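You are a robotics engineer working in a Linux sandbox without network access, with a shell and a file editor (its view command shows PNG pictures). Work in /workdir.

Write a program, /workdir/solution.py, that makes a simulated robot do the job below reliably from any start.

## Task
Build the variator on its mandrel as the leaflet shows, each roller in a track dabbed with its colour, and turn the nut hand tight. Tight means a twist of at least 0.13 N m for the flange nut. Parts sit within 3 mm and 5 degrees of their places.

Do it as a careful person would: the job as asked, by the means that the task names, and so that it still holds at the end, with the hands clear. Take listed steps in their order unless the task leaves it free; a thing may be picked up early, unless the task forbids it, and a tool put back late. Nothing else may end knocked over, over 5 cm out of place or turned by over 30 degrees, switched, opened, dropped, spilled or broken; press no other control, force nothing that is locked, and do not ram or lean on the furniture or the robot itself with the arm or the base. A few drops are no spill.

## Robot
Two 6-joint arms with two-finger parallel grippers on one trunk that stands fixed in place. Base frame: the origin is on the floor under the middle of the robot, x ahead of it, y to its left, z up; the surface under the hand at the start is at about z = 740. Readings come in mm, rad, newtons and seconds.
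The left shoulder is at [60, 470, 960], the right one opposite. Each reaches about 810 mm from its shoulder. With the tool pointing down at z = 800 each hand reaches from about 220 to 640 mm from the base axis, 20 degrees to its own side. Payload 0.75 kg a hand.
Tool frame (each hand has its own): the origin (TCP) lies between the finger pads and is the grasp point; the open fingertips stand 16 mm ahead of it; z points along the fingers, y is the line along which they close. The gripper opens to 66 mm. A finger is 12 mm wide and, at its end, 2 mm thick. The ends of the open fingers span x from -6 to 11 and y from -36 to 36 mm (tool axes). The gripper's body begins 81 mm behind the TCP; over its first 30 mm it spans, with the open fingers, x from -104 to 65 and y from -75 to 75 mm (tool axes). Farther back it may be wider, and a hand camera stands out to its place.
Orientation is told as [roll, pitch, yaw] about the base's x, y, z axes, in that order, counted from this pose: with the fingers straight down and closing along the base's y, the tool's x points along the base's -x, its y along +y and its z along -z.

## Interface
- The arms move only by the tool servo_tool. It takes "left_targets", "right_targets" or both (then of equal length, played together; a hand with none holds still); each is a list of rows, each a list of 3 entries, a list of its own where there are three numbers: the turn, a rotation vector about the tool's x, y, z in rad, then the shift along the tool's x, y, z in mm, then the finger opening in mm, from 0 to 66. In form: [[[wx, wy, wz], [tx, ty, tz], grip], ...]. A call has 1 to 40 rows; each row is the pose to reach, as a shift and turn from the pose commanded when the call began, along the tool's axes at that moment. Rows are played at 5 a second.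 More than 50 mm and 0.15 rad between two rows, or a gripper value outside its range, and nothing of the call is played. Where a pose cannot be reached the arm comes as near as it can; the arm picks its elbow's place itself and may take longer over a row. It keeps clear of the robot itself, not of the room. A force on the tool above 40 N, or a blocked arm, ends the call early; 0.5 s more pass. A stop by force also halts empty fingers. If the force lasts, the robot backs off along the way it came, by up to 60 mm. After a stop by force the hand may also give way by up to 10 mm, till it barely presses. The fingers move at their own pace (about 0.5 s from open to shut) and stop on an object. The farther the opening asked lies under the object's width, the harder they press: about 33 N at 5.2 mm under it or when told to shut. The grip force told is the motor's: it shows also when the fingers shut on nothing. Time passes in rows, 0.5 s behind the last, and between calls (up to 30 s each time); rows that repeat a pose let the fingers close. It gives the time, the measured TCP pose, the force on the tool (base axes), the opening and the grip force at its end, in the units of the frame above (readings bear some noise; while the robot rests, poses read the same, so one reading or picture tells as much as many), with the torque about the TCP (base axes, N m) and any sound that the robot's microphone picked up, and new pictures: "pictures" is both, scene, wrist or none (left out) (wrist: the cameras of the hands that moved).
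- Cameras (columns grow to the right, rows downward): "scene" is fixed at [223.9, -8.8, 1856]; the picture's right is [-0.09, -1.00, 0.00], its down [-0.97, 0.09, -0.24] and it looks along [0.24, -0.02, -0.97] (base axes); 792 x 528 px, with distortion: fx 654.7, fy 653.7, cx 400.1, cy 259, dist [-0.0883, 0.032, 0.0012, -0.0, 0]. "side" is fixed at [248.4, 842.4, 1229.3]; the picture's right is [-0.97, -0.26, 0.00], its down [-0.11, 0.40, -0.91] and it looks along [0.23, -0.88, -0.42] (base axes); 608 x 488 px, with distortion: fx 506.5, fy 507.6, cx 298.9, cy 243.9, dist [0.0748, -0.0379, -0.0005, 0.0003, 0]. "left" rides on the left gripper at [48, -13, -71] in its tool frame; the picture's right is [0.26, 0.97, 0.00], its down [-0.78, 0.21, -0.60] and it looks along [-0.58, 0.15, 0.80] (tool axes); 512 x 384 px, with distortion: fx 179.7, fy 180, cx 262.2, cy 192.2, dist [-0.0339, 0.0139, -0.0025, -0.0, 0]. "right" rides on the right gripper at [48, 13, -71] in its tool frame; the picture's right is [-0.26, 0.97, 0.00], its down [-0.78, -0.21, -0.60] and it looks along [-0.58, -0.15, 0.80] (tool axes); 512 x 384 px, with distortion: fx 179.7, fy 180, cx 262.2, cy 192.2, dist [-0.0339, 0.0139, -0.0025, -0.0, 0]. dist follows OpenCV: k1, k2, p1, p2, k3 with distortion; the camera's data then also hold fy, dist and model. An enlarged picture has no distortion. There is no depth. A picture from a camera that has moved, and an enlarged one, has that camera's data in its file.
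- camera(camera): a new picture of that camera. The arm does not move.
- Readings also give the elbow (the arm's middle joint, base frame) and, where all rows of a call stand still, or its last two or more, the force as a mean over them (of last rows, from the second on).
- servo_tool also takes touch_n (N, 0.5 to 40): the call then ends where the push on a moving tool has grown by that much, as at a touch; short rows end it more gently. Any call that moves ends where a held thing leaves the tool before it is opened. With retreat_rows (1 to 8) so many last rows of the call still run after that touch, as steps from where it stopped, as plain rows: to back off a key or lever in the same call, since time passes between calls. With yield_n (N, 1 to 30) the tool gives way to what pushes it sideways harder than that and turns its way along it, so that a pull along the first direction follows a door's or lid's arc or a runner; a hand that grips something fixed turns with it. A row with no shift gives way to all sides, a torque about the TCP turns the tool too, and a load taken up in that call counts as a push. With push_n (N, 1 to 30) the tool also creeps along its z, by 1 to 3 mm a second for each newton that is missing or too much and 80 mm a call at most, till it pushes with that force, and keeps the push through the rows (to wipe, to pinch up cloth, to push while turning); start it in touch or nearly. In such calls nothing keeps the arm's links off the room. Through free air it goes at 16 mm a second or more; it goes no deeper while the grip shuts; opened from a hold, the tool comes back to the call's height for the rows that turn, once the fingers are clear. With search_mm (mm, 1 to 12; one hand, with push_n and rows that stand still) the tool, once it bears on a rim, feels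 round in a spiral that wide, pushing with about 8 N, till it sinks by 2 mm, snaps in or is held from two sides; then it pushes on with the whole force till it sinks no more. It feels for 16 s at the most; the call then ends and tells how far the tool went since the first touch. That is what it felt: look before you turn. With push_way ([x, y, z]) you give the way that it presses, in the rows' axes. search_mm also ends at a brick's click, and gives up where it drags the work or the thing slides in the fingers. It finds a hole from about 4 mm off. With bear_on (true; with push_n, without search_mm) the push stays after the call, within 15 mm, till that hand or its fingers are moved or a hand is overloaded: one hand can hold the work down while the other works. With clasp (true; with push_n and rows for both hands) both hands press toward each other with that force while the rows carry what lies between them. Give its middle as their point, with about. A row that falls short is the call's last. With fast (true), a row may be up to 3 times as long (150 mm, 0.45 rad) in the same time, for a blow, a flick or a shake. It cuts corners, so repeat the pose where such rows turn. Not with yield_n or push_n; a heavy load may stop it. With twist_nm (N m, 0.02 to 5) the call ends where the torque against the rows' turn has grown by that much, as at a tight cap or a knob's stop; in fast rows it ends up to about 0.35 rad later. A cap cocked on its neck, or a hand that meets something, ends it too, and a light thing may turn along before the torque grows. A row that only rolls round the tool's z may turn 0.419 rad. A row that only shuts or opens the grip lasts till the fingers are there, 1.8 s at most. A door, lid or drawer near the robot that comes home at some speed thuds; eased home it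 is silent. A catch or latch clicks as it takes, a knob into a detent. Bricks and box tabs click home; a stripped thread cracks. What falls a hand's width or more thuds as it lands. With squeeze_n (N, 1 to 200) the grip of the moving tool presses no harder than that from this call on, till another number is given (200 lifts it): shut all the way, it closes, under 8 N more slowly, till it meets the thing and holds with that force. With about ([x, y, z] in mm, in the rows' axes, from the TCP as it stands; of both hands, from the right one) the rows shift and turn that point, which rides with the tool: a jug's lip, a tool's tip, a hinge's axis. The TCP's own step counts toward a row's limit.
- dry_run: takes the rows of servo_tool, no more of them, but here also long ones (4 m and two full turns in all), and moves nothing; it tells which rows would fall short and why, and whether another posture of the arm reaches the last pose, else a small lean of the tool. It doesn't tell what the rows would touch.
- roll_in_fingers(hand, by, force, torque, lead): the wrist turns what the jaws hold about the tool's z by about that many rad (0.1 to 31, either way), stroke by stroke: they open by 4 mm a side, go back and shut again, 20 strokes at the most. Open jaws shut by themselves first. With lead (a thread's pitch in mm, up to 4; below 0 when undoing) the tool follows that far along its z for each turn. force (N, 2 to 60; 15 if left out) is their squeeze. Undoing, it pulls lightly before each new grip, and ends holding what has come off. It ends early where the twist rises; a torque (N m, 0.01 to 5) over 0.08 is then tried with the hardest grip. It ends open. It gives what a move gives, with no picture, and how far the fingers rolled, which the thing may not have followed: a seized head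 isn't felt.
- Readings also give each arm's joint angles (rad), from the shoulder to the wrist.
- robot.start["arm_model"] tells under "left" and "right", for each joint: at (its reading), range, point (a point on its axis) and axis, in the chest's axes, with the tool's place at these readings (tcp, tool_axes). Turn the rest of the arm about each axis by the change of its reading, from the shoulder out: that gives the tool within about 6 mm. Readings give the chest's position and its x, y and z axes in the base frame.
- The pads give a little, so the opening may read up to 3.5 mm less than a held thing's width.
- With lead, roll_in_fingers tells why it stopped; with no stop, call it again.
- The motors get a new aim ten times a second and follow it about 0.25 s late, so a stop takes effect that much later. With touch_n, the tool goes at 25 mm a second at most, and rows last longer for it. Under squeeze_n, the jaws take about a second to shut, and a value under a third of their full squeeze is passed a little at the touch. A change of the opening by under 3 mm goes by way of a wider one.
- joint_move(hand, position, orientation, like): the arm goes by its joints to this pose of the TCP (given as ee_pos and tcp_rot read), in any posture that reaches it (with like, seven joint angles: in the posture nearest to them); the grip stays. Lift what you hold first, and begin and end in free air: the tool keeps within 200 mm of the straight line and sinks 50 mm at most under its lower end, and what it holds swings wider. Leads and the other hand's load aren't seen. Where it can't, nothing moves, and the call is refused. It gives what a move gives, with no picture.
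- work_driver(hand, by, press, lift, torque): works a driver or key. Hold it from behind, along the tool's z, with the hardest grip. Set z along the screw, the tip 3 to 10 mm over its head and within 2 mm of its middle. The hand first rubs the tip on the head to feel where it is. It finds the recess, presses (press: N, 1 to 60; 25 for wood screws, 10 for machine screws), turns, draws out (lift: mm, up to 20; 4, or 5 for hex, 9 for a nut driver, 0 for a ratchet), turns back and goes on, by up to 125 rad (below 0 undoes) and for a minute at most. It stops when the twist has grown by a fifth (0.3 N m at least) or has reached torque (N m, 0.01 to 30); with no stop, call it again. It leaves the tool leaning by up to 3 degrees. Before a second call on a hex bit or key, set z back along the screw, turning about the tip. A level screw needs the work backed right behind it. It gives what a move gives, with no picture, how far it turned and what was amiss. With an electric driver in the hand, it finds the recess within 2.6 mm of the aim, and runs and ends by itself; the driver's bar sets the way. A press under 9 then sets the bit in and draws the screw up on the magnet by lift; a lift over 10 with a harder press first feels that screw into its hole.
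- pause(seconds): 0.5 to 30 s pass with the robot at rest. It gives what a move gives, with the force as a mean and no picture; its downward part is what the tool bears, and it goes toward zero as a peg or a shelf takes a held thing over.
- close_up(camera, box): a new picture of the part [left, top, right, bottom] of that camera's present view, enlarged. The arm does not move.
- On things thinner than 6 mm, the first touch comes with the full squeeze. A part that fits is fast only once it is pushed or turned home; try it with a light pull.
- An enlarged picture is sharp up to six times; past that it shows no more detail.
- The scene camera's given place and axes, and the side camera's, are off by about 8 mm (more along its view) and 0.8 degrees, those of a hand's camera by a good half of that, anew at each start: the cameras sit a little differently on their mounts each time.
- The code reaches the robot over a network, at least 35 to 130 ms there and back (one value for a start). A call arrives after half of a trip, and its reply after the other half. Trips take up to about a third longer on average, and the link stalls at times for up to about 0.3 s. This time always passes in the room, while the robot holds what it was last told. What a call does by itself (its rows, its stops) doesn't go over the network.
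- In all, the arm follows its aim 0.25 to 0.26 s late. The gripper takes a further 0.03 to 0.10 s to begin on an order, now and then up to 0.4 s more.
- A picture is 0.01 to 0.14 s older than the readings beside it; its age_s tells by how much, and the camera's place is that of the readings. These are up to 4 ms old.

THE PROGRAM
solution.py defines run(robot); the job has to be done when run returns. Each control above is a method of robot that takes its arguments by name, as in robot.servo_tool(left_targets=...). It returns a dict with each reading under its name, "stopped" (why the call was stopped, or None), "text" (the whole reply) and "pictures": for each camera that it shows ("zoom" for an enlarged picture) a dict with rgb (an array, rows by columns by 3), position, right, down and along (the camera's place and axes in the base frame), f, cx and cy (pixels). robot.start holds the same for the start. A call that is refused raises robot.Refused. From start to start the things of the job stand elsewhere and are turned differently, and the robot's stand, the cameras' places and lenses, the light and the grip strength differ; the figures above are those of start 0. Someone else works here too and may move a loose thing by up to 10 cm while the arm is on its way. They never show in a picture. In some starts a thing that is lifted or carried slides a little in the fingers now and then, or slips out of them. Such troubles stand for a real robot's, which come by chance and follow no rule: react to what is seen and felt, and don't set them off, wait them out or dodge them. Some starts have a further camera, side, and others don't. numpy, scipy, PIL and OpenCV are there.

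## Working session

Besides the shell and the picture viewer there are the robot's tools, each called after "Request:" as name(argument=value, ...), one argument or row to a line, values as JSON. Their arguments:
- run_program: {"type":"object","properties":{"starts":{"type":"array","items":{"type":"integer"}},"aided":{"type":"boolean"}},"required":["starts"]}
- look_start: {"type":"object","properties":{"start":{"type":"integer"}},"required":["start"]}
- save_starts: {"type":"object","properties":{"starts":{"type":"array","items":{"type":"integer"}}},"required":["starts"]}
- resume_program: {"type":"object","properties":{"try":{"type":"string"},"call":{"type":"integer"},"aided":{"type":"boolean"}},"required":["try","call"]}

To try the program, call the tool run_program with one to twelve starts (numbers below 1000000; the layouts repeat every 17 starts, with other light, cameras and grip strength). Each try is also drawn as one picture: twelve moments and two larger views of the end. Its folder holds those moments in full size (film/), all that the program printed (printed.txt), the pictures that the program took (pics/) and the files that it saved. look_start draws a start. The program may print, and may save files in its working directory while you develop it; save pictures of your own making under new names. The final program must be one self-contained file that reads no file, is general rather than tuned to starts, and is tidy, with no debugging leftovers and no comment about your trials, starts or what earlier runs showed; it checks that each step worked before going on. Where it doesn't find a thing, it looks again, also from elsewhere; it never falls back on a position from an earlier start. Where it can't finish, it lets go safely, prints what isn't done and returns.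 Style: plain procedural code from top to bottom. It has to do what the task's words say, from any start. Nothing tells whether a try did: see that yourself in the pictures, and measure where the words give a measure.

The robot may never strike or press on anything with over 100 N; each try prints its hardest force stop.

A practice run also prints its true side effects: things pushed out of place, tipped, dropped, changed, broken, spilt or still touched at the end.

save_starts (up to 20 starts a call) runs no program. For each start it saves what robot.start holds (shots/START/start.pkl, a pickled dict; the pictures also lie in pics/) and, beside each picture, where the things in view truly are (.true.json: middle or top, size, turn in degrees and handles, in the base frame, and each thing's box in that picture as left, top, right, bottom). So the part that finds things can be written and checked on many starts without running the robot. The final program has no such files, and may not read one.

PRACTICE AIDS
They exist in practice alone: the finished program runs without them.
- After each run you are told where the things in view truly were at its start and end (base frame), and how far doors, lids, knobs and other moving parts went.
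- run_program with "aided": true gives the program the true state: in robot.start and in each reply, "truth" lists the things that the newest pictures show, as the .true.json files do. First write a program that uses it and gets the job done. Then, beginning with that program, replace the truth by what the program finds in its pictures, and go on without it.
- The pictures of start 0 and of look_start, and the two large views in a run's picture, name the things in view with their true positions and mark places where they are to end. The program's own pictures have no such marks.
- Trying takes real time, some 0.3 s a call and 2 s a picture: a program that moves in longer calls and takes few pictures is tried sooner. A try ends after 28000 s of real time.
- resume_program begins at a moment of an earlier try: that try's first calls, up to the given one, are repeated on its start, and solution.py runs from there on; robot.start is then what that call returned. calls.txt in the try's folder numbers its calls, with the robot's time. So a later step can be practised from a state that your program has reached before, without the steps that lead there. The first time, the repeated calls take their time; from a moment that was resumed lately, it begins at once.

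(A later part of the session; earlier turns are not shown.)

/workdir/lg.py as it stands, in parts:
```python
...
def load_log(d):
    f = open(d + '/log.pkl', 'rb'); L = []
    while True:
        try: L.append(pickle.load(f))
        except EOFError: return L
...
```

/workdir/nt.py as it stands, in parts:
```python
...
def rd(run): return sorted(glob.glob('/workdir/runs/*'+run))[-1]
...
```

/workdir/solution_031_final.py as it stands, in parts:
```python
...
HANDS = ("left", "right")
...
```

Request:
run_program(
  starts=[153,154,156,157,158,160,162,163,164,166,167,169],
)

```text
start 153: the program ran to its end; ended at 1539 s after 936 calls; force stops 0; side effects: none; picture: runs/035_start153/film.png
truly, at the start (base frame, mm): variator mandrel middle [533.0, 18.0, 809.0], turned -151.0 degrees; copper shim middle [374.0, 309.0, 758.0], turned -86.0 degrees; pulley boss middle [537.0, 346.0, 772.0], turned 48.0 degrees; red restrictor ring middle [384.0, 170.0, 759.0], turned -86.0 degrees; sliding pulley face middle [593.0, 228.0, 771.0], turned -95.0 degrees; yellow roller middle [383.0, -160.0, 758.0], turned -180.0 degrees; blue roller middle [428.0, -160.0, 758.0], turned -180.0 degrees; yellow roller middle [383.0, -208.0, 758.0], turned -180.0 degrees; blue roller middle [428.0, -208.0, 758.0], turned -180.0 degrees; yellow roller middle [383.0, -256.0, 758.0], turned -180.0 degrees; blue roller middle [428.0, -256.0, 758.0], turned -180.0 degrees; ramp plate middle [366.0, -383.0, 754.0], turned 72.0 degrees; nylon slider middle [600.0, -388.0, 747.0], turned 100.0 degrees; nylon slider middle [311.0, -89.0, 747.0], turned 126.0 degrees; nylon slider middle [563.0, -363.0, 747.0], turned -116.0 degrees; starter gear middle [533.0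, -298.0, 758.0], turned -90.0 degrees
truly, at the end (base frame, mm): variator mandrel middle [533.0, 18.0, 809.0], turned -151.0 degrees; copper shim middle [533.0, 18.0, 802.0], turned 110.0 degrees; pulley boss middle [533.0, 18.0, 826.0], turned 137.0 degrees; red restrictor ring middle [533.0, 18.0, 805.0], turned -45.0 degrees; sliding pulley face middle [533.0, 18.0, 829.0], turned -133.0 degrees; yellow roller middle [526.0, -11.0, 829.0], turned 77.0 degrees; blue roller middle [505.0, 10.0, 829.0], turned 17.0 degrees; yellow roller middle [512.0, 38.0, 829.0], turned -43.0 degrees; blue roller middle [540.0, 47.0, 829.0], turned -103.0 degrees; yellow roller middle [562.0, 26.0, 829.0], turned -163.0 degrees; blue roller middle [556.0, -3.0, 829.0], turned 137.0 degrees; ramp plate middle [533.0, 18.0, 850.0], turned -14.0 degrees; nylon slider middle [576.0, 8.0, 844.0], turned -13.0 degrees; nylon slider middle [503.0, -14.0, 844.0], turned -133.0 degrees; nylon slider middle [521.0, 60.0, 844.0], turned 107.0 degrees; starter gear middle [533.0, 18.0, 862.0], turned 30.0 degrees
The variator is built and the nut is tight.

start 154: the program ran to its end; ended at 1871 s after 1121 calls; force stops 0; side effects: none; picture: runs/035_start154/film.png
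truly, at the start (base frame, mm): variator mandrel middle [652.0, 136.0, 809.0], turned 91.0 degrees; copper shim middle [431.0, 468.0, 758.0], turned -89.0 degrees; pulley boss middle [527.0, 197.0, 763.0], turned -114.0 degrees; red restrictor ring middle [435.0, 328.0, 759.0], turned -89.0 degrees; sliding pulley face middle [480.0, 68.0, 762.0], turned 163.0 degrees; yellow roller middle [448.0, -83.0, 758.0], turned -177.0 degrees; blue roller middle [493.0, -81.0, 758.0], turned -177.0 degrees; yellow roller middle [450.0, -131.0, 758.0], turned -177.0 degrees; blue roller middle [495.0, -129.0, 758.0], turned -177.0 degrees; yellow roller middle [452.0, -179.0, 758.0], turned -177.0 degrees; blue roller middle [497.0, -177.0, 758.0], turned -177.0 degrees; ramp plate middle [641.0, -33.0, 758.0], turned 38.0 degrees; nylon slider middle [397.0, -133.0, 746.0], turned 34.0 degrees; nylon slider middle [727.0, -201.0, 747.0], turned 53.0 degrees; nylon slider middle [386.0, -93.0, 746.0], turned -172.0 degrees; starter gear middle [603.0, -215.0, 758.0], turned -87.0 degrees
truly, at the end (base frame, mm): variator mandrel middle [652.0, 136.0, 809.0], turned 91.0 degrees; copper shim middle [653.0, 136.0, 802.0], turned 66.0 degrees; pulley boss middle [652.0, 137.0, 826.0], turned 67.0 degrees; red restrictor ring middle [653.0, 136.0, 805.0], turned 96.0 degrees; sliding pulley face middle [652.0, 137.0, 829.0], turned -107.0 degrees; yellow roller middle [659.0, 108.0, 829.0], turned -77.0 degrees; blue roller middle [681.0, 128.0, 829.0], turned 163.0 degrees; yellow roller middle [674.0, 157.0, 829.0], turned -137.0 degrees; blue roller middle [645.0, 165.0, 829.0], turned -77.0 degrees; yellow roller middle [623.0, 145.0, 829.0], turned 163.0 degrees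; blue roller middle [631.0, 116.0, 829.0], turned 43.0 degrees; ramp plate middle [653.0, 136.0, 850.0], turned 132.0 degrees; nylon slider middle [639.0, 95.0, 844.0], turned -107.0 degrees; nylon slider middle [622.0, 169.0, 844.0], turned 131.0 degrees; nylon slider middle [695.0, 146.0, 844.0], turned 12.0 degrees; starter gear middle [653.0, 136.0, 862.0], turned -138.0 degrees
The variator is built and the nut is tight.

start 156: the program ran to its end; ended at 1323 s after 769 calls; force stops 0; side effects: none; picture: runs/035_start156/film.png
truly, at the start (base frame, mm): variator mandrel middle [376.0, 126.0, 809.0], turned -177.0 degrees; copper shim middle [370.0, 460.0, 758.0], turned -98.0 degrees; pulley boss middle [422.0, 319.0, 772.0], turned -45.0 degrees; red restrictor ring middle [351.0, 321.0, 759.0], turned -98.0 degrees; sliding pulley face middle [526.0, 409.0, 771.0], turned 167.0 degrees; yellow roller middle [339.0, -77.0, 758.0], turned 4.0 degrees; blue roller middle [383.0, -74.0, 758.0], turned 4.0 degrees; yellow roller middle [342.0, -125.0, 758.0], turned 4.0 degrees; blue roller middle [387.0, -122.0, 758.0], turned 4.0 degrees; yellow roller middle [345.0, -173.0, 758.0], turned 4.0 degrees; blue roller middle [390.0, -170.0, 758.0], turned 4.0 degrees; ramp plate middle [612.0, -226.0, 755.0], turned 89.0 degrees; nylon slider middle [267.0, -74.0, 747.0], turned 152.0 degrees; nylon slider middle [459.0, 13.0, 747.0], turned 78.0 degrees; nylon slider middle [442.0, -38.0, 756.0], turned 13.0 degrees; starter gear middle [499.0, -204.0, 758.0], turned -86.0 degrees
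truly, at the end (base frame, mm): variator mandrel middle [376.0, 126.0, 809.0], turned -177.0 degrees; copper shim middle [375.0, 126.0, 802.0], turned 180.0 degrees; pulley boss middle [376.0, 126.0, 826.0], turned -133.0 degrees; red restrictor ring middle [375.0, 126.0, 805.0], turned 120.0 degrees; sliding pulley face middle [375.0, 126.0, 829.0], turned -88.0 degrees; yellow roller middle [392.0, 101.0, 829.0], turned -58.0 degrees; blue roller middle [405.0, 128.0, 829.0], turned -178.0 degrees; yellow roller middle [389.0, 153.0, 829.0], turned -118.0 degrees; blue roller middle [359.0, 151.0, 829.0], turned -57.0 degrees; yellow roller middle [346.0, 125.0, 829.0], turned 3.0 degrees; blue roller middle [361.0, 99.0, 829.0], turned 63.0 degrees; ramp plate middle [376.0, 126.0, 850.0], turned 152.0 degrees; nylon slider middle [377.0, 82.0, 844.0], turned -88.0 degrees; nylon slider middle [413.0, 149.0, 844.0], turned 32.0 degrees; nylon slider middle [336.0, 147.0, 844.0], turned 152.0 degrees; starter gear middle [375.0, 126.0, 862.0], turned -137.0 degrees
The variator is built and the nut is tight.

start 157: the program ran to its end; ended at 1481 s after 853 calls; force stops 0; side effects: none; picture: runs/035_start157/film.png
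truly, at the start (base frame, mm): variator mandrel middle [529.0, 77.0, 809.0], turned -177.0 degrees; copper shim middle [435.0, 386.0, 758.0], turned -97.0 degrees; pulley boss middle [475.0, -26.0, 763.0], turned 99.0 degrees; red restrictor ring middle [417.0, 248.0, 759.0], turned -97.0 degrees; sliding pulley face middle [541.0, 361.0, 772.0], turned -119.0 degrees; yellow roller middle [379.0, -126.0, 758.0], turned 175.0 degrees; blue roller middle [424.0, -131.0, 758.0], turned 175.0 degrees; yellow roller middle [374.0, -174.0, 758.0], turned 175.0 degrees; blue roller middle [419.0, -178.0, 758.0], turned 175.0 degrees; yellow roller middle [370.0, -222.0, 758.0], turned 175.0 degrees; blue roller middle [414.0, -226.0, 758.0], turned 175.0 degrees; ramp plate middle [605.0, -108.0, 756.0], turned 96.0 degrees; nylon slider middle [602.0, -249.0, 756.0], turned -78.0 degrees; nylon slider middle [363.0, -51.0, 747.0], turned -5.0 degrees; nylon slider middle [695.0, -230.0, 747.0], turned -29.0 degrees; starter gear middle [514.0, -278.0, 758.0], turned -95.0 degrees
truly, at the end (base frame, mm): variator mandrel middle [529.0, 77.0, 809.0], turned -177.0 degrees; copper shim middle [530.0, 77.0, 802.0], turned 152.0 degrees; pulley boss middle [529.0, 77.0, 826.0], turned 102.0 degrees; red restrictor ring middle [530.0, 77.0, 805.0], turned 121.0 degrees; sliding pulley face middle [529.0, 76.0, 829.0], turned -38.0 degrees; yellow roller middle [559.0, 72.0, 829.0], turned 172.0 degrees; blue roller middle [547.0, 100.0, 829.0], turned -128.0 degrees; yellow roller middle [519.0, 104.0, 829.0], turned -68.0 degrees; blue roller middle [541.0, 49.0, 829.0], turned 112.0 degrees; yellow roller middle [511.0, 52.0, 829.0], turned 55.0 degrees; blue roller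 middle [500.0, 80.0, 829.0], turned -8.0 degrees; ramp plate middle [529.0, 76.0, 850.0], turned 83.0 degrees; nylon slider middle [489.0, 59.0, 844.0], turned -158.0 degrees; nylon slider middle [564.0, 49.0, 844.0], turned -38.0 degrees; nylon slider middle [535.0, 120.0, 844.0], turned 82.0 degrees; starter gear middle [529.0, 76.0, 862.0], turned -176.0 degrees
The variator is built and the nut is tight.

start 158: the program ran to its end; ended at 1245 s after 753 calls; force stops 0; side effects: none; picture: runs/035_start158/film.png
truly, at the start (base frame, mm): variator mandrel middle [500.0, 47.0, 809.0], turned -81.0 degrees; copper shim middle [344.0, 369.0, 758.0], turned -89.0 degrees; pulley boss middle [464.0, 394.0, 772.0], turned -9.0 degrees; red restrictor ring middle [346.0, 229.0, 759.0], turned -89.0 degrees; sliding pulley face middle [533.0, 223.0, 771.0], turned 16.0 degrees; yellow roller middle [324.0, -129.0, 758.0], turned 180.0 degrees; blue roller middle [369.0, -129.0, 758.0], turned 180.0 degrees; yellow roller middle [323.0, -177.0, 758.0], turned 180.0 degrees; blue roller middle [368.0, -177.0, 758.0], turned 180.0 degrees; yellow roller middle [323.0, -225.0, 758.0], turned 180.0 degrees; blue roller middle [368.0, -225.0, 758.0], turned 180.0 degrees; ramp plate middle [308.0, 99.0, 749.0], turned 161.0 degrees; nylon slider middle [617.0, -272.0, 747.0], turned -82.0 degrees; nylon slider middle [410.0, -121.0, 756.0], turned -32.0 degrees; nylon slider middle [328.0, -94.0, 756.0], turned 161.0 degrees; starter gear middle [472.0, -268.0, 758.0], turned -90.0 degrees
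truly, at the end (base frame, mm): variator mandrel middle [500.0, 47.0, 809.0], turned -81.0 degrees; copper shim middle [500.0, 47.0, 802.0], turned 108.0 degrees; pulley boss middle [500.0, 47.0, 826.0], turned 107.0 degrees; red restrictor ring middle [499.0, 47.0, 805.0], turned 79.0 degrees; sliding pulley face middle [500.0, 47.0, 829.0], turned -113.0 degrees; yellow roller middle [472.0, 59.0, 829.0], turned -23.0 degrees; blue roller middle [476.0, 29.0, 829.0], turned 36.0 degrees; yellow roller middle [504.0, 17.0, 829.0], turned 97.0 degrees; blue roller middle [527.0, 35.0, 829.0], turned 157.0 degrees; yellow roller middle [523.0, 65.0, 829.0], turned -143.0 degrees; blue roller middle [496.0, 76.0, 829.0], turned -83.0 degrees; ramp plate middle [500.0, 47.0, 850.0], turned 126.0 degrees; nylon slider middle [482.0, 7.0, 844.0], turned -114.0 degrees; nylon slider middle [474.0, 83.0, 844.0], turned 126.0 degrees; nylon slider middle [543.0, 52.0, 844.0], turned 6.0 degrees; starter gear middle [500.0, 47.0, 862.0], turned 179.0 degrees
The variator is built and the nut is tight.

start 160: the program ran to its end; ended at 1163 s after 644 calls; force stops 0; side effects: none; picture: runs/035_start160/film.png
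truly, at the start (base frame, mm): variator mandrel middle [505.0, 27.0, 809.0], turned -99.0 degrees; copper shim middle [353.0, 382.0, 758.0], turned -90.0 degrees; pulley boss middle [418.0, 454.0, 763.0], turned -46.0 degrees; red restrictor ring middle [353.0, 242.0, 759.0], turned -90.0 degrees; sliding pulley face middle [454.0, 187.0, 768.0], turned -98.0 degrees; yellow roller middle [332.0, -148.0, 758.0], turned -176.0 degrees; blue roller middle [377.0, -144.0, 758.0], turned -176.0 degrees; yellow roller middle [335.0, -195.0, 758.0], turned -176.0 degrees; blue roller middle [380.0, -192.0, 758.0], turned -176.0 degrees; yellow roller middle [338.0, -243.0, 758.0], turned -176.0 degrees; blue roller middle [383.0, -240.0, 758.0], turned -176.0 degrees; ramp plate middle [480.0, -165.0, 764.0], turned -86.0 degrees; nylon slider middle [649.0, -277.0, 747.0], turned 1.0 degrees; nylon slider middle [610.0, -183.0, 747.0], turned 62.0 degrees; nylon slider middle [548.0, -307.0, 756.0], turned 67.0 degrees; starter gear middle [491.0, -275.0, 758.0], turned -86.0 degrees
truly, at the end (base frame, mm): variator mandrel middle [505.0, 27.0, 809.0], turned -99.0 degrees; copper shim middle [505.0, 27.0, 802.0], turned 26.0 degrees; pulley boss middle [505.0, 27.0, 826.0], turned 44.0 degrees; red restrictor ring middle [505.0, 27.0, 805.0], turned -94.0 degrees; sliding pulley face middle [504.0, 23.0, 865.0], turned -28.0 degrees; yellow roller middle [490.0, -3.0, 859.0], turned 64.0 degrees; blue roller middle [520.0, -2.0, 860.0], turned 109.0 degrees; yellow roller middle [335.0, -195.0, 758.0], turned -176.0 degrees; blue roller middle [380.0, -192.0, 758.0], turned -176.0 degrees; yellow roller middle [338.0, -243.0, 758.0], turned -176.0 degrees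; blue roller middle [383.0, -240.0, 758.0], turned -176.0 degrees; ramp plate middle [480.0, -165.0, 764.0], turned -86.0 degrees; nylon slider middle [649.0, -277.0, 747.0], turned 1.0 degrees; nylon slider middle [610.0, -183.0, 747.0], turned 62.0 degrees; nylon slider middle [548.0, -307.0, 756.0], turned 67.0 degrees; starter gear middle [491.0, -275.0, 758.0], turned -86.0 degrees
Stopped: the roller was not found
Traceback (most recent call last):
  File "solution.py", line 2453, in run
    build()
    ~~~~~^^
  File "solution.py", line 2335, in build
    advance(k)
    ~~~~~~~^^^
  File "solution.py", line 2313, in advance
    return find_again(k)
  File "solution.py", line 2287, in find_again
    raise DeadEnd("the " + k["name"] + " was not found")
<run_path>.DeadEnd: the roller was not found
Not done: roller, roller, roller, roller, roller, roller, ramp plate, nylon slider, nylon slider, nylon slider, starter gear, washer, flange nut, tightening the nut

start 162: the program ran to its end; ended at 2039 s after 1225 calls; force stops 0; side effects: none; picture: runs/035_start162/film.png
truly, at the start (base frame, mm): variator mandrel middle [632.0, 138.0, 809.0], turned -57.0 degrees; copper shim middle [467.0, 437.0, 758.0], turned -85.0 degrees; pulley boss middle [397.0, 506.0, 752.0], turned -172.0 degrees; red restrictor ring middle [479.0, 297.0, 759.0], turned -85.0 degrees; sliding pulley face middle [429.0, 188.0, 762.0], turned 174.0 degrees; yellow roller middle [448.0, -68.0, 758.0], turned -180.0 degrees; blue roller middle [493.0, -68.0, 758.0], turned -180.0 degrees; yellow roller middle [448.0, -116.0, 758.0], turned -180.0 degrees; blue roller middle [493.0, -116.0, 758.0], turned -180.0 degrees; yellow roller middle [448.0, -164.0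, 758.0], turned -180.0 degrees; blue roller middle [493.0, -164.0, 758.0], turned -180.0 degrees; ramp plate middle [593.0, -36.0, 758.0], turned -164.0 degrees; nylon slider middle [538.0, -263.0, 747.0], turned -154.0 degrees; nylon slider middle [492.0, -298.0, 747.0], turned 116.0 degrees; nylon slider middle [424.0, 81.0, 747.0], turned 64.0 degrees; starter gear middle [598.0, -206.0, 758.0], turned -90.0 degrees
truly, at the end (base frame, mm): variator mandrel middle [632.0, 138.0, 809.0], turned -57.0 degrees; copper shim middle [632.0, 138.0, 802.0], turned -131.0 degrees; pulley boss middle [632.0, 138.0, 826.0], turned -65.0 degrees; red restrictor ring middle [633.0, 138.0, 805.0], turned -44.0 degrees; sliding pulley face middle [632.0, 139.0, 829.0], turned 26.0 degrees; yellow roller middle [602.0, 140.0, 829.0], turned -4.0 degrees; blue roller middle [618.0, 166.0, 829.0], turned -64.0 degrees; yellow roller middle [649.0, 163.0, 829.0], turned 56.0 degrees; blue roller middle [662.0, 136.0, 829.0], turned 176.0 degrees; yellow roller middle [645.0, 112.0, 829.0], turned 116.0 degrees; blue roller middle [615.0, 113.0, 829.0], turned 56.0 degrees; ramp plate middle [632.0, 138.0, 850.0], turned -94.0 degrees; nylon slider middle [595.0, 163.0, 844.0], turned 146.0 degrees; nylon slider middle [671.0, 158.0, 844.0], turned 26.0 degrees; nylon slider middle [629.0, 95.0, 844.0], turned -94.0 degrees; starter gear middle [632.0, 138.0, 862.0], turned -121.0 degrees
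The variator is built and the nut is tight.

start 163: the program ran to its end; ended at 1331 s after 758 calls; force stops 0; side effects: none; picture: runs/035_start163/film.png
truly, at the start (base frame, mm): variator mandrel middle [382.0, 126.0, 809.0], turned -6.0 degrees; copper shim middle [382.0, 478.0, 758.0], turned -99.0 degrees; pulley boss middle [488.0, 468.0, 772.0], turned 18.0 degrees; red restrictor ring middle [360.0, 340.0, 759.0], turned -99.0 degrees; sliding pulley face middle [567.0, 295.0, 771.0], turned 80.0 degrees; yellow roller middle [332.0, -105.0, 758.0], turned -177.0 degrees; blue roller middle [377.0, -103.0, 758.0], turned -177.0 degrees; yellow roller middle [335.0, -153.0, 758.0], turned -177.0 degrees; blue roller middle [380.0, -151.0, 758.0], turned -177.0 degrees; yellow roller middle [337.0, -201.0, 758.0], turned -177.0 degrees; blue roller middle [382.0, -199.0, 758.0], turned -177.0 degrees; ramp plate middle [480.0, -125.0, 764.0], turned -87.0 degrees; nylon slider middle [513.0, -13.0, 747.0], turned 0.0 degrees; nylon slider middle [640.0, -260.0, 747.0], turned 157.0 degrees; nylon slider middle [655.0, -177.0, 747.0], turned -63.0 degrees; starter gear middle [489.0, -235.0, 758.0], turned -87.0 degrees
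truly, at the end (base frame, mm): variator mandrel middle [382.0, 126.0, 809.0], turned -6.0 degrees; copper shim middle [382.0, 127.0, 802.0], turned 138.0 degrees; pulley boss middle [382.0, 127.0, 826.0], turned -135.0 degrees; red restrictor ring middle [382.0, 127.0, 805.0], turned 160.0 degrees; sliding pulley face middle [382.0, 127.0, 829.0], turned 155.0 degrees; yellow roller middle [399.0, 103.0, 829.0], turned 124.0 degrees; blue roller middle [412.0, 130.0, 829.0], turned -175.0 degrees; yellow roller middle [394.0, 154.0, 829.0], turned -115.0 degrees; blue roller middle [365.0, 152.0, 829.0], turned -56.0 degrees; yellow roller middle [352.0, 125.0, 829.0], turned 5.0 degrees; blue roller middle [368.0, 100.0, 829.0], turned 63.0 degrees; ramp plate middle [381.0, 126.0, 850.0], turned 34.0 degrees; nylon slider middle [418.0, 152.0, 844.0], turned 34.0 degrees; nylon slider middle [385.0, 83.0, 844.0], turned -85.0 degrees; nylon slider middle [341.0, 146.0, 844.0], turned 155.0 degrees; starter gear middle [382.0, 127.0, 862.0], turned 47.0 degrees
The variator is built and the nut is tight.

start 164: the program ran to its end; ended at 1724 s after 1041 calls; force stops 0; side effects: none; picture: runs/035_start164/film.png
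truly, at the start (base frame, mm): variator mandrel middle [466.0, 61.0, 809.0], turned -17.0 degrees; copper shim middle [432.0, 393.0, 758.0], turned -97.0 degrees; pulley boss middle [340.0, 331.0, 763.0], turned 107.0 degrees; red restrictor ring middle [415.0, 254.0, 759.0], turned -97.0 degrees; sliding pulley face middle [615.0, 313.0, 771.0], turned 6.0 degrees; yellow roller middle [398.0, -118.0, 758.0], turned 180.0 degrees; blue roller middle [443.0, -118.0, 758.0], turned 180.0 degrees; yellow roller middle [398.0, -166.0, 758.0], turned 180.0 degrees; blue roller middle [443.0, -166.0, 758.0], turned 180.0 degrees; yellow roller middle [398.0, -214.0, 758.0], turned 180.0 degrees; blue roller middle [443.0, -214.0, 758.0], turned 180.0 degrees; ramp plate middle [691.0, -292.0, 754.0], turned -115.0 degrees; nylon slider middle [342.0, -99.0, 747.0], turned 114.0 degrees; nylon slider middle [616.0, -62.0, 749.0], turned -45.0 degrees; nylon slider middle [434.0, -66.0, 746.0], turned -104.0 degrees; starter gear middle [548.0, -256.0, 758.0], turned -90.0 degrees
truly, at the end (base frame, mm): variator mandrel middle [466.0, 61.0, 809.0], turned -17.0 degrees; copper shim middle [467.0, 60.0, 802.0], turned -75.0 degrees; pulley boss middle [466.0, 60.0, 826.0], turned 134.0 degrees; red restrictor ring middle [467.0, 60.0, 805.0], turned -172.0 degrees; sliding pulley face middle [466.0, 60.0, 829.0], turned 16.0 degrees; yellow roller middle [474.0, 31.0, 829.0], turned 106.0 degrees; blue roller middle [445.0, 39.0, 829.0], turned 46.0 degrees; yellow roller middle [487.0, 81.0, 829.0], turned -134.0 degrees; blue roller middle [495.0, 53.0, 829.0], turned 166.0 degrees; yellow roller middle [437.0, 67.0, 829.0], turned -14.0 degrees; blue roller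 middle [459.0, 89.0, 829.0], turned -74.0 degrees; ramp plate middle [466.0, 61.0, 850.0], turned -105.0 degrees; nylon slider middle [508.0, 72.0, 844.0], turned 15.0 degrees; nylon slider middle [435.0, 91.0, 844.0], turned 136.0 degrees; nylon slider middle [455.0, 18.0, 844.0], turned -105.0 degrees; starter gear middle [466.0, 60.0, 862.0], turned 19.0 degrees
The variator is built and the nut is tight.

start 166: the program ran to its end; ended at 971 s after 625 calls; force stops 0; side effects: none; picture: runs/035_start166/film.png
truly, at the start (base frame, mm): variator mandrel middle [358.0, 22.0, 809.0], turned 1.0 degrees; copper shim middle [381.0, 330.0, 758.0], turned -101.0 degrees; pulley boss middle [413.0, 234.0, 772.0], turned 172.0 degrees; red restrictor ring middle [353.0, 193.0, 759.0], turned -101.0 degrees; sliding pulley face middle [550.0, 175.0, 771.0], turned 56.0 degrees; yellow roller middle [347.0, -152.0, 758.0], turned 172.0 degrees; blue roller middle [391.0, -158.0, 758.0], turned 172.0 degrees; yellow roller middle [340.0, -199.0, 758.0], turned 172.0 degrees; blue roller middle [384.0, -206.0, 758.0], turned 172.0 degrees; yellow roller middle [333.0, -247.0, 758.0], turned 172.0 degrees; blue roller middle [377.0, -253.0, 758.0], turned 172.0 degrees; ramp plate middle [488.0, -201.0, 764.0], turned -98.0 degrees; nylon slider middle [631.0, -281.0, 747.0], turned -13.0 degrees; nylon slider middle [411.0, -277.0, 756.0], turned 29.0 degrees; nylon slider middle [564.0, -288.0, 756.0], turned -177.0 degrees; starter gear middle [475.0, -310.0, 758.0], turned -98.0 degrees
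truly, at the end (base frame, mm): variator mandrel middle [358.0, 22.0, 809.0], turned 1.0 degrees; copper shim middle [358.0, 22.0, 802.0], turned -164.0 degrees; pulley boss middle [358.0, 22.0, 826.0], turned 175.0 degrees; red restrictor ring middle [358.0, 22.0, 805.0], turned -14.0 degrees; sliding pulley face middle [358.0, 22.0, 829.0], turned 3.0 degrees; yellow roller middle [360.0, -8.0, 829.0], turned 93.0 degrees; blue roller middle [333.0, 6.0, 829.0], turned 33.0 degrees; yellow roller middle [331.0, 36.0, 829.0], turned -25.0 degrees; blue roller middle [384.0, 9.0, 829.0], turned -27.0 degrees; yellow roller middle [383.0, 38.0, 829.0], turned 33.0 degrees; blue roller middle [357.0, 52.0, 829.0], turned 93.0 degrees; ramp plate middle [358.0, 22.0, 850.0], turned -118.0 degrees; nylon slider middle [402.0, 24.0, 844.0], turned 2.0 degrees; nylon slider middle [335.0, 59.0, 844.0], turned 123.0 degrees; nylon slider middle [337.0, -17.0, 844.0], turned -118.0 degrees; starter gear middle [358.0, 22.0, 862.0], turned -94.0 degrees
The variator is built and the nut is tight.

start 167: the program ran to its end; ended at 1903 s after 1118 calls; force stops 0; side effects: none; picture: runs/035_start167/film.png
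truly, at the start (base frame, mm): variator mandrel middle [566.0, 46.0, 809.0], turned -171.0 degrees; copper shim middle [433.0, 355.0, 758.0], turned -90.0 degrees; pulley boss middle [341.0, 357.0, 763.0], turned 31.0 degrees; red restrictor ring middle [432.0, 215.0, 759.0], turned -90.0 degrees; sliding pulley face middle [550.0, 402.0, 770.0], turned -109.0 degrees; yellow roller middle [398.0, -168.0, 758.0], turned -180.0 degrees; blue roller middle [443.0, -168.0, 758.0], turned -180.0 degrees; yellow roller middle [398.0, -216.0, 758.0], turned -180.0 degrees; blue roller middle [443.0, -216.0, 758.0], turned -180.0 degrees; yellow roller middle [398.0, -264.0, 758.0], turned -180.0 degrees; blue roller middle [443.0, -264.0, 758.0], turned -180.0 degrees; ramp plate middle [627.0, -208.0, 758.0], turned 10.0 degrees; nylon slider middle [437.0, -356.0, 747.0], turned -91.0 degrees; nylon slider middle [585.0, -91.0, 747.0], turned -136.0 degrees; nylon slider middle [631.0, -72.0, 747.0], turned 44.0 degrees; starter gear middle [548.0, -306.0, 758.0], turned -90.0 degrees
truly, at the end (base frame, mm): variator mandrel middle [566.0, 46.0, 809.0], turned -170.0 degrees; copper shim middle [566.0, 46.0, 802.0], turned 171.0 degrees; pulley boss middle [566.0, 47.0, 826.0], turned -72.0 degrees; red restrictor ring middle [566.0, 46.0, 805.0], turned -69.0 degrees; sliding pulley face middle [565.0, 47.0, 829.0], turned 23.0 degrees; yellow roller middle [584.0, 70.0, 829.0], turned -127.0 degrees; blue roller middle [595.0, 43.0, 829.0], turned 173.0 degrees; yellow roller middle [577.0, 20.0, 829.0], turned 113.0 degrees; blue roller middle [548.0, 23.0, 829.0], turned -127.0 degrees; yellow roller middle [536.0, 51.0, 829.0], turned -7.0 degrees; blue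 roller middle [554.0, 74.0, 829.0], turned -67.0 degrees; ramp plate middle [566.0, 47.0, 850.0], turned 22.0 degrees; nylon slider middle [531.0, 74.0, 844.0], turned 142.0 degrees; nylon slider middle [606.0, 63.0, 844.0], turned 22.0 degrees; nylon slider middle [559.0, 3.0, 844.0], turned -98.0 degrees; starter gear middle [566.0, 47.0, 862.0], turned -153.0 degrees
The variator is built and the nut is tight.

start 169: the program ran to its end; ended at 1528 s after 986 calls; force stops 1, the hardest at 40 N; side effects: none; picture: runs/035_start169/film.png
truly, at the start (base frame, mm): variator mandrel middle [529.0, -37.0, 809.0], turned -68.0 degrees; copper shim middle [392.0, 278.0, 758.0], turned -89.0 degrees; pulley boss middle [393.0, 352.0, 763.0], turned -21.0 degrees; red restrictor ring middle [394.0, 138.0, 759.0], turned -89.0 degrees; sliding pulley face middle [564.0, 267.0, 771.0], turned -99.0 degrees; yellow roller middle [329.0, -241.0, 758.0], turned -175.0 degrees; blue roller middle [374.0, -237.0, 758.0], turned -175.0 degrees; yellow roller middle [333.0, -289.0, 758.0], turned -175.0 degrees; blue roller middle [378.0, -285.0, 758.0], turned -175.0 degrees; yellow roller middle [337.0, -337.0, 758.0], turned -175.0 degrees; blue roller middle [382.0, -333.0, 758.0], turned -175.0 degrees; ramp plate middle [616.0, -336.0, 754.0], turned -79.0 degrees; nylon slider middle [567.0, -184.0, 756.0], turned 102.0 degrees; nylon slider middle [413.0, -63.0, 747.0], turned -64.0 degrees; nylon slider middle [366.0, -135.0, 747.0], turned -112.0 degrees; starter gear middle [490.0, -366.0, 758.0], turned -85.0 degrees
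truly, at the end (base frame, mm): variator mandrel middle [529.0, -38.0, 809.0], turned -68.0 degrees; copper shim middle [529.0, -38.0, 802.0], turned 152.0 degrees; pulley boss middle [529.0, -38.0, 826.0], turned -118.0 degrees; red restrictor ring middle [529.0, -38.0, 805.0], turned -118.0 degrees; sliding pulley face middle [529.0, -38.0, 829.0], turned -137.0 degrees; yellow roller middle [558.0, -31.0, 829.0], turned 13.0 degrees; blue roller middle [500.0, -44.0, 829.0], turned 13.0 degrees; yellow roller middle [520.0, -67.0, 829.0], turned 74.0 degrees; blue roller middle [537.0, -9.0, 829.0], turned 73.0 degrees; yellow roller middle [509.0, -16.0, 829.0], turned -47.0 degrees; blue roller middle [549.0, -59.0, 829.0], turned -47.0 degrees; ramp plate middle [530.0, -37.0, 850.0], turned -138.0 degrees; nylon slider middle [571.0, -51.0, 844.0], turned -17.0 degrees; nylon slider middle [496.0, -68.0, 844.0], turned -137.0 degrees; nylon slider middle [520.0, 5.0, 844.0], turned 103.0 degrees; starter gear middle [529.0, -38.0, 862.0], turned 36.0 degrees
The variator is built and the nut is tight.
```

```bash
cd /workdir; grep -n SETBACK runs/035_start*/trace.txt | cut -c10-170; grep -n -B75 -A25 -m1 'SETBACK' runs/035_start160/trace.txt | cut -c1-140
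```

```text
start153/trace.txt:100: 155   228 SETBACK stopped in row 3 (left hand): the held thing left the tool; the commanded pose is now the measured one
start154/trace.txt:151: 205   320 SETBACK the roller is not where it was
start154/trace.txt:746: 715  1134 SETBACK a part slipped in the fingers
start156/trace.txt:530: 484   739 SETBACK the nylon slider is not where it was
start160/trace.txt:245: 271   383 SETBACK the roller is not in its seat
start162/trace.txt:59: 115   181 SETBACK the boss is not where it was
start162/trace.txt:147: 260   409 SETBACK the sliding pulley face does not go down
start164/trace.txt:805: 770  1153 SETBACK the fingers did not close on the part
start164/trace.txt:809: 775  1161 SETBACK the nylon slider is not where it was
start167/trace.txt:648: 615   992 SETBACK the nylon slider does not go down
start167/trace.txt:742: 693  1130 SETBACK the nylon slider is not where it was
start169/trace.txt:59: 113   166 SETBACK stopped in row 4 (left hand): the force on the tool passed its limit at 40 N (the readings are from after the stop); the
start169/trace.txt:178: 267   385 SETBACK the sliding pulley face does not go down
170- 221   320   settled [0.12 1.72 2.1 ] [-3.7 -5.2  2.5]
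171- 224   323   settled [1.44 1.41 3.37] [-3.4 -5.4  2.6]
172- 227   327   settled [ 0.85 -0.92 -2.18] [1.7 1.7 3.4]
173- 230   330   settled [2.53 2.49 4.05] [ -8.4 -13.3   1.7]
174- 233   334   settled [0.35 1.24 2.2 ] [-2.9 -5.4  2.5]
175- 234   335   crept to [1.4  1.14 2.6 ] force [-1.5 -3.   5.8]
176- 235   336   crept to [1.66 1.58 2.5 ] force [-1.2 -1.2  6.9]
177- 235   336   left 2.5 lift 2
178- 238   339 work mandrel v81 0.73
179- 238   339   off [ 0.03  0.11  0.34 -0.    0.01  0.02]
180- 238   339 work sliding pulley face v81 0.7
181- 238   339   off [-0.13  0.89  0.11  0.34  0.04 -0.06]
182- 238   339   turned by 0. 315.44
183- 238   339 work sliding pulley face v81 0.75
184- 238   339   off [ 0.01 -0.07  0.04 -0.2  -0.06 -0.6 ]
185- 239   339   firm 0.75 [0.53 0.62 0.24 0.74 0.28 0.35] [[ 0.58  0.17 -0.79]]
186- 239   339 seated roller v82 0.75
187- 239   339   off [0.53 0.62 0.24 0.74 0.28 0.35]
188- 239   339 CHECKPOINT roller cpu 27.9
189- 239   339 MOVE roller right 12.55 1 26
190- 241   344 loose roller v83 0.85
191- 241   344   moved [-0.69 -0.19  0.12  0.03  0.    0.06]
192- 244   348   settled [0.39 0.26 0.3 ] [-1.8  0.3  3.2]
193- 245   349   closed 13.2 for 14
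194- 247   350 held roller v84 0.78
195- 247   350   slid [ 0.04  0.1  -0.89 -0.13 -0.   -0.5 ] width 13.2
196- 247   350 CHECKPOINT roller cpu 29.14
197- 247   350 PUT roller right True 12.78 3 17.4
198- 249   355 held roller v85 0.76
199- 249   355   slid [ 0.24  0.02 -0.31 -0.07  0.   -0.02] width 13.2
200- 250   355 work mandrel v86 0.72
201- 250   355   off [ 0.53 -0.48 -0.25  0.   -0.01  0.07]
202- 250   355 work sliding pulley face v86 0.78
203- 250   355   off [ 0.24 -0.09 -0.4  -0.01  0.04 -0.01]
204- 250   355   turned by 0. 253.61
205- 250   355 work sliding pulley face v86 0.78
206- 250   355   off [ 0.04  0.   -0.1  -0.06 -0.03 -0.13]
207- 253   359   settled [0.18 1.45 0.77] [-0.8 -0.4  2.7]
208- 256   362   settled [-0.06 -0.3   0.21] [1.4 2.  2.7]
209- 257   363   crept to [ 1.07 -0.08  3.01] force [0.8 1.4 5.5]
210- 258   364   crept to [ 1.38 -0.09  2.7 ] force [-4.1 -2.9  7.4]
211- 258   364   left 2.7 lift 3
212- 262   368 work mandrel v87 0.73
213- 262   368   off [-0.43 -0.11  0.07  0.   -0.01  0.14]
214- 262   368 work sliding pulley face v87 0.05
215- 262   368   off [-0.05  0.39  0.04 -0.03  0.01 -0.  ]
216- 262   368   turned by -7.5 -140.41
217- 262   368 work sliding pulley face v87 0.06
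218- 262   368   off [-0.11  0.07 -0.03 -0.04  0.01  0.04]
219- 263   368   firm 0.03 [-1.31  4.34 -0.27  0.01  0.02 -0.07] [[ 0.13  0.63 -0.77]]
220- 263   368 seated roller v88 0.03
221- 263   368   off [-1.31  4.34 -0.27  0.01  0.02 -0.07]
222- 266   373 work mandrel v89 0.74
223- 266   373   off [-0.08  0.48 -0.09 -0.   -0.   -0.22]
224- 266   373 work sliding pulley face v89 0.1
225- 266   373   off [ 0.11 -0.2  -0.01  0.06  0.07 -0.  ]
226- 266   373   turned by -22.5 -111.5
227- 266   373 work sliding pulley face v89 0.12
228- 266   373   off [ 0.06 -0.2  -0.02  0.01  0.06  0.6 ]
229- 267   373   firm 0.15 [  2.66   1.74  -0.24   0.18   0.13 -14.59] [[ 0.55  0.19 -0.82]
230- [ 0.04  0.66 -0.75]]
231- 267   373 seated roller v90 0.2
232- 267   373   off [  3.57   0.36  -0.44  -7.36  -4.83 -23.62]
233- 270   383 work mandrel v91 0.67
234- 270   383   off [ 0.89  0.53 -0.12 -0.    0.01  0.15]
235- 270   383 work sliding pulley face v91 0.1
236- 270   383   off [ 0.09 -0.29  0.07 -0.07 -0.07 -0.  ]
237- 270   383   turned by 28.5 -198.41
238- 270   383 work sliding pulley face v91 0.11
239- 270   383   off [-0.03 -0.08  0.03  0.01 -0.01  0.11]
240- 271   383   firm 0.11 [-0.48  0.65 -0.43  0.19  1.18  2.11] [[ 0.23 -0.62 -0.75]
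241- [ 0.6   0.14 -0.79]
242- [ 0.16  0.62 -0.77]]
243- 271   383 seated roller v92 0.11
244- 271   383   off [-0.48  0.65 -0.43  0.19  1.18  2.11]
245: 271   383 SETBACK the roller is not in its seat
246- 273   386 CHECKPOINT roller cpu 32.11
247- 275   388 work mandrel v93 0.71
248- 275   388   off [-0.11 -0.32 -0.06  0.01 -0.   -0.09]
249- 275   388 work sliding pulley face v93 0.09
250- 275   388   off [ 0.21 -0.52  0.01  0.08  0.05  0.  ]
251- 275   388   turned by 12. -180.18
252- 275   388 work sliding pulley face v93 0.11
253- 275   388   off [ 0.25 -0.45  0.06  0.07  0.01 -0.05]
254- 277   391 work mandrel v94 0.72
255- 277   391   off [ 0.15  0.11  0.03 -0.   -0.   -0.01]
256- 277   391 work sliding pulley face v94 0.07
257- 277   391   off [ 0.07 -0.24  0.01 -0.1  -0.02 -0.  ]
258- 277   391   turned by -12. -183.34
259- 277   391 work sliding pulley face v94 0.08
260- 277   391   off [ 0.08 -0.22  0.04 -0.02  0.    0.07]
261- 277   391 tracks [-0.05  0.01 -0.06 -1.06 -0.91 -0.33] [-0.05 -0.   -0.08 -0.48 -0.01 -0.03]
262- 277   391 CHECKPOINT roller cpu 33.1
263- 279   394 work mandrel v95 0.7
264- 279   394   off [ 0.02  0.07 -0.04  0.   -0.   -0.01]
265- 279   394 work sliding pulley face v95 0.11
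266- 279   394   off [ 0.22 -0.67  0.03  0.1   0.01 -0.  ]
267- 279   394   turned by 12. -189.17
268- 279   394 work sliding pulley face v95 0.1
269- 279   394   off [ 0.26 -0.37  0.06  0.06  0.05 -0.13]
270- 282   403 work mandrel v96 0.72
```

View /workdir/runs/035_start160/film.png

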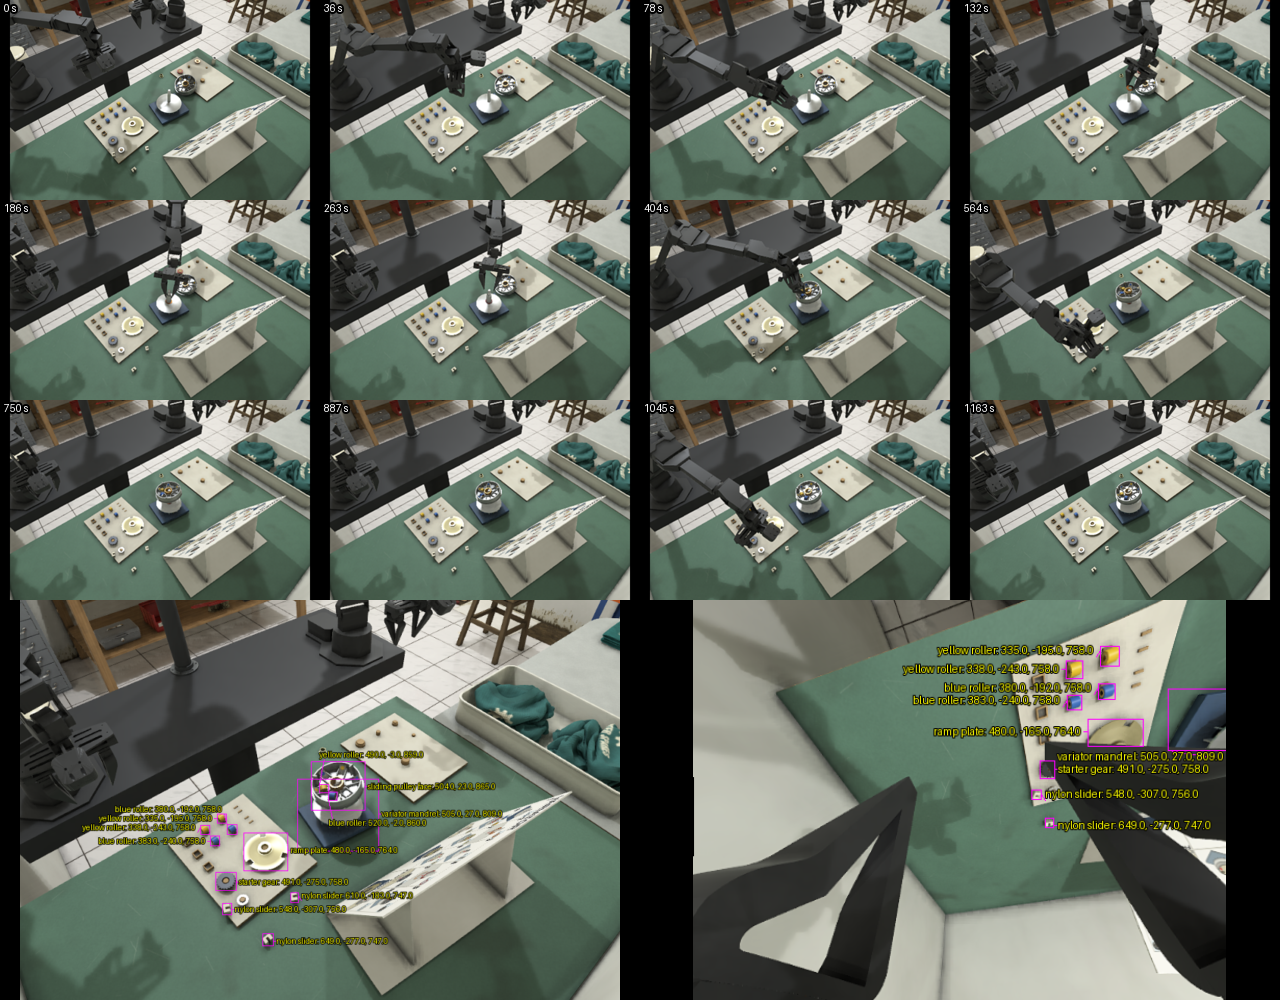

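```bash
cd /workdir && cat > /tmp/c6.py <<'E'
import sys,glob; sys.path.insert(0,'/workdir')
from nt import *
run=rd('035_start160'); L=load_log(run)
for d in L:
    if 233<=d['call']<=238 or 254<=d['call']<=262:
        if d['tag']=='servo_tool':
            a=d['args']; rows=a['right_targets']
            print(d['call'],len(rows),np.round(rows[-1][1],1),rows[-1][2],d['right_ee_pos'],'w',d['right_width'],'gf',d['right_grasp_force'],'F',d['right_ft_force'],d['stopped'],[l for l in d['text'].splitlines() if 'sound' in l.lower() or 'hear' in l.lower()])
# all roller releases in 035 and 032
print()
for run in sorted(glob.glob('/workdir/runs/03[25]_start*')):
    L=load_log(run); out=[]
    for i,d in enumerate(L):
        if d['tag']=='servo_tool':
            for h in HANDS:
                rows=d['args'].get(h+'_targets')
                if rows and abs(rows[-1][2]-17.4)<0.01 and i and L[i-1]['tag']=='servo_tool' and L[i-1]['args'].get(h+'_targets',[[0,0,5]])[-1][2]==0:
                    n=L[i+1]; out.append('%.1f/%.0f>%.1f/%.0f%s'%(d[h+'_width'],d[h+'_grasp_force'],n[h+'_width'],n[h+'_grasp_force'],'' if n['args'][h+'_targets'][-1][2]==rows[-1][2] else '*'))
    print(run[-12:],' '.join(out))
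E
python3 /tmp/c6.py; python3 nt.py 035_start160 work 3 600 86,87,91 
```

```text
233 2 [1.7 0.5 2.9] 0.0 [465.8, 24.5, 855.9] w 13.1 gf 24.1 F [-2.9, -5.4, 2.5] None []
234 4 [0. 0. 0.] 0.0 [467.2, 26.8, 850.9] w 13.1 gf 23.5 F [-1.5, -3.0, 5.8] None []
235 3 [0. 0. 0.] 0.0 [467.4, 27.2, 850.8] w 13.1 gf 24.3 F [-1.2, -1.2, 6.9] None []
236 3 [0. 0. 0.] 17.4 [467.1, 28.0, 850.3] w 17.3 gf 0.3 F [-3.2, -3.0, 6.4] None []
237 5 [-42.2   5.2 -64.6] 17.4 [465.6, 25.3, 897.4] w 17.0 gf 0.0 F [-0.6, 0.5, -5.8] None []
254 4 [-4.   3.2 -5.4] 0.0 [493.3, 0.3, 860.5] w 13.2 gf 23.9 F [0.7, 2.0, 2.7] None []
255 2 [ 1.8 -3.5  1.4] 0.0 [495.6, -0.8, 857.7] w 13.2 gf 24.1 F [-1.7, -0.8, 3.0] None []
256 2 [ 2.4 -0.3  4. ] 0.0 [496.7, -0.9, 853.3] w 13.2 gf 24.7 F [1.4, 2.0, 2.7] None []
257 4 [0. 0. 0.] 0.0 [497.6, -1.5, 846.7] w 13.2 gf 24.4 F [0.8, 1.4, 5.5] None []
258 3 [0. 0. 0.] 0.0 [497.9, -1.5, 846.4] w 13.2 gf 23.6 F [-4.1, -2.9, 7.4] None []
259 3 [0. 0. 0.] 17.4 [499.1, -1.9, 844.7] w 20.3 gf 12.4 F [3.6, 3.5, 5.1] None []
260 3 [0. 0. 0.] 23.5 [499.4, -1.0, 844.2] w 23.5 gf 0.0 F [4.4, 2.6, 4.2] None []
261 5 [-44.9  -2.7 -64.6] 23.5 [497.1, -1.7, 884.8] w 23.4 gf 0.0 F [4.7, 5.7, -13.6] None []

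032_start119 18.0/0>18.0/0 17.9/0>17.9/0 18.0/0>18.0/0
032_start120 
032_start121 18.0/0>18.0/0 18.0/0>18.0/0 17.9/0>17.9/0 17.8/0>17.8/0 18.0/0>17.9/0 17.6/0>17.6/0
032_start122 19.4/13>15.6/0 17.8/0>17.8/0 18.1/0>18.0/0 18.3/0>17.9/0
032_start123 18.1/0>18.1/0 18.2/1>18.1/0 17.9/1>17.8/0 18.0/0>18.0/0 18.1/0>18.1/0 18.0/0>17.9/0
032_start124 17.8/0>17.8/0 18.0/0>17.5/0 17.8/0>17.8/0 17.9/0>17.8/0 17.9/1>18.0/0 17.3/0>18.0/0
032_start126 17.9/1>17.8/0 18.1/0>18.1/0 19.5/18>17.3/0 19.9/16>17.7/0 20.1/18>19.8/18
032_start128 19.7/13>21.0/0 19.8/10>16.7/0 18.3/1>18.0/0 18.1/0>18.1/0 17.8/0>17.8/0
032_start129 17.5/0>17.5/0 18.0/0>17.9/0 17.6/0>17.6/0 19.6/10>16.6/0
032_start130 17.8/0>17.8/0 18.1/0>18.1/0 17.9/0>17.9/0 17.9/0>17.9/0 17.9/1>17.9/0 17.9/0>17.8/0
032_start131 17.9/0>17.8/0 19.9/16>20.5/1 17.9/0>17.9/0
032_start133 17.7/0>17.7/0 17.7/0>17.6/0 17.7/0>17.7/0 17.8/0>17.8/0 17.9/0>17.9/0
035_start153 18.0/0>18.0/0 19.5/14>22.8/0* 17.9/0>17.9/0 19.6/14>23.0/1* 17.9/0>17.9/0
035_start154 17.9/0>17.9/0 19.9/10>22.7/0* 19.8/13>22.6/0* 17.6/0>17.6/0 16.3/0>17.9/0
035_start156 17.9/0>17.9/0 17.9/0>17.9/0 18.0/0>17.6/0 17.6/1>17.5/0
035_start157 18.0/0>17.9/0 18.0/0>18.1/0 17.9/0>18.0/0 17.6/0>17.5/0 18.1/0>18.1/0 17.7/0>17.8/0
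035_start158 17.8/0>17.8/0 17.8/0>17.7/0 17.9/0>17.9/0 18.1/1>18.0/0 18.5/1>17.8/0 20.0/13>23.1/0*
035_start160 17.3/0>17.0/0 20.3/12>23.5/0*
035_start162 18.1/0>18.1/0 18.1/0>18.1/0 17.7/0>17.7/0 18.1/0>18.1/0 17.9/0>17.9/0
035_start163 17.9/0>17.9/0 18.3/1>17.8/0 17.6/0>17.6/0 17.6/0>17.6/0 20.0/19>22.8/0* 18.0/0>18.0/0
035_start164 17.3/0>17.1/0 16.9/0>16.9/0 17.1/0>17.1/0 17.1/0>17.1/0 17.1/0>17.1/0 17.2/0>17.2/0
035_start166 17.0/0>17.0/0 17.3/1>16.9/0 17.0/0>17.0/0
035_start167 18.2/0>18.1/0 17.5/0>17.5/0 17.7/0>17.7/0 18.0/0>18.0/0 18.0/0>18.0/0
035_start169 17.9/0>17.8/0 17.9/0>17.8/0 18.5/1>17.8/0
9
```

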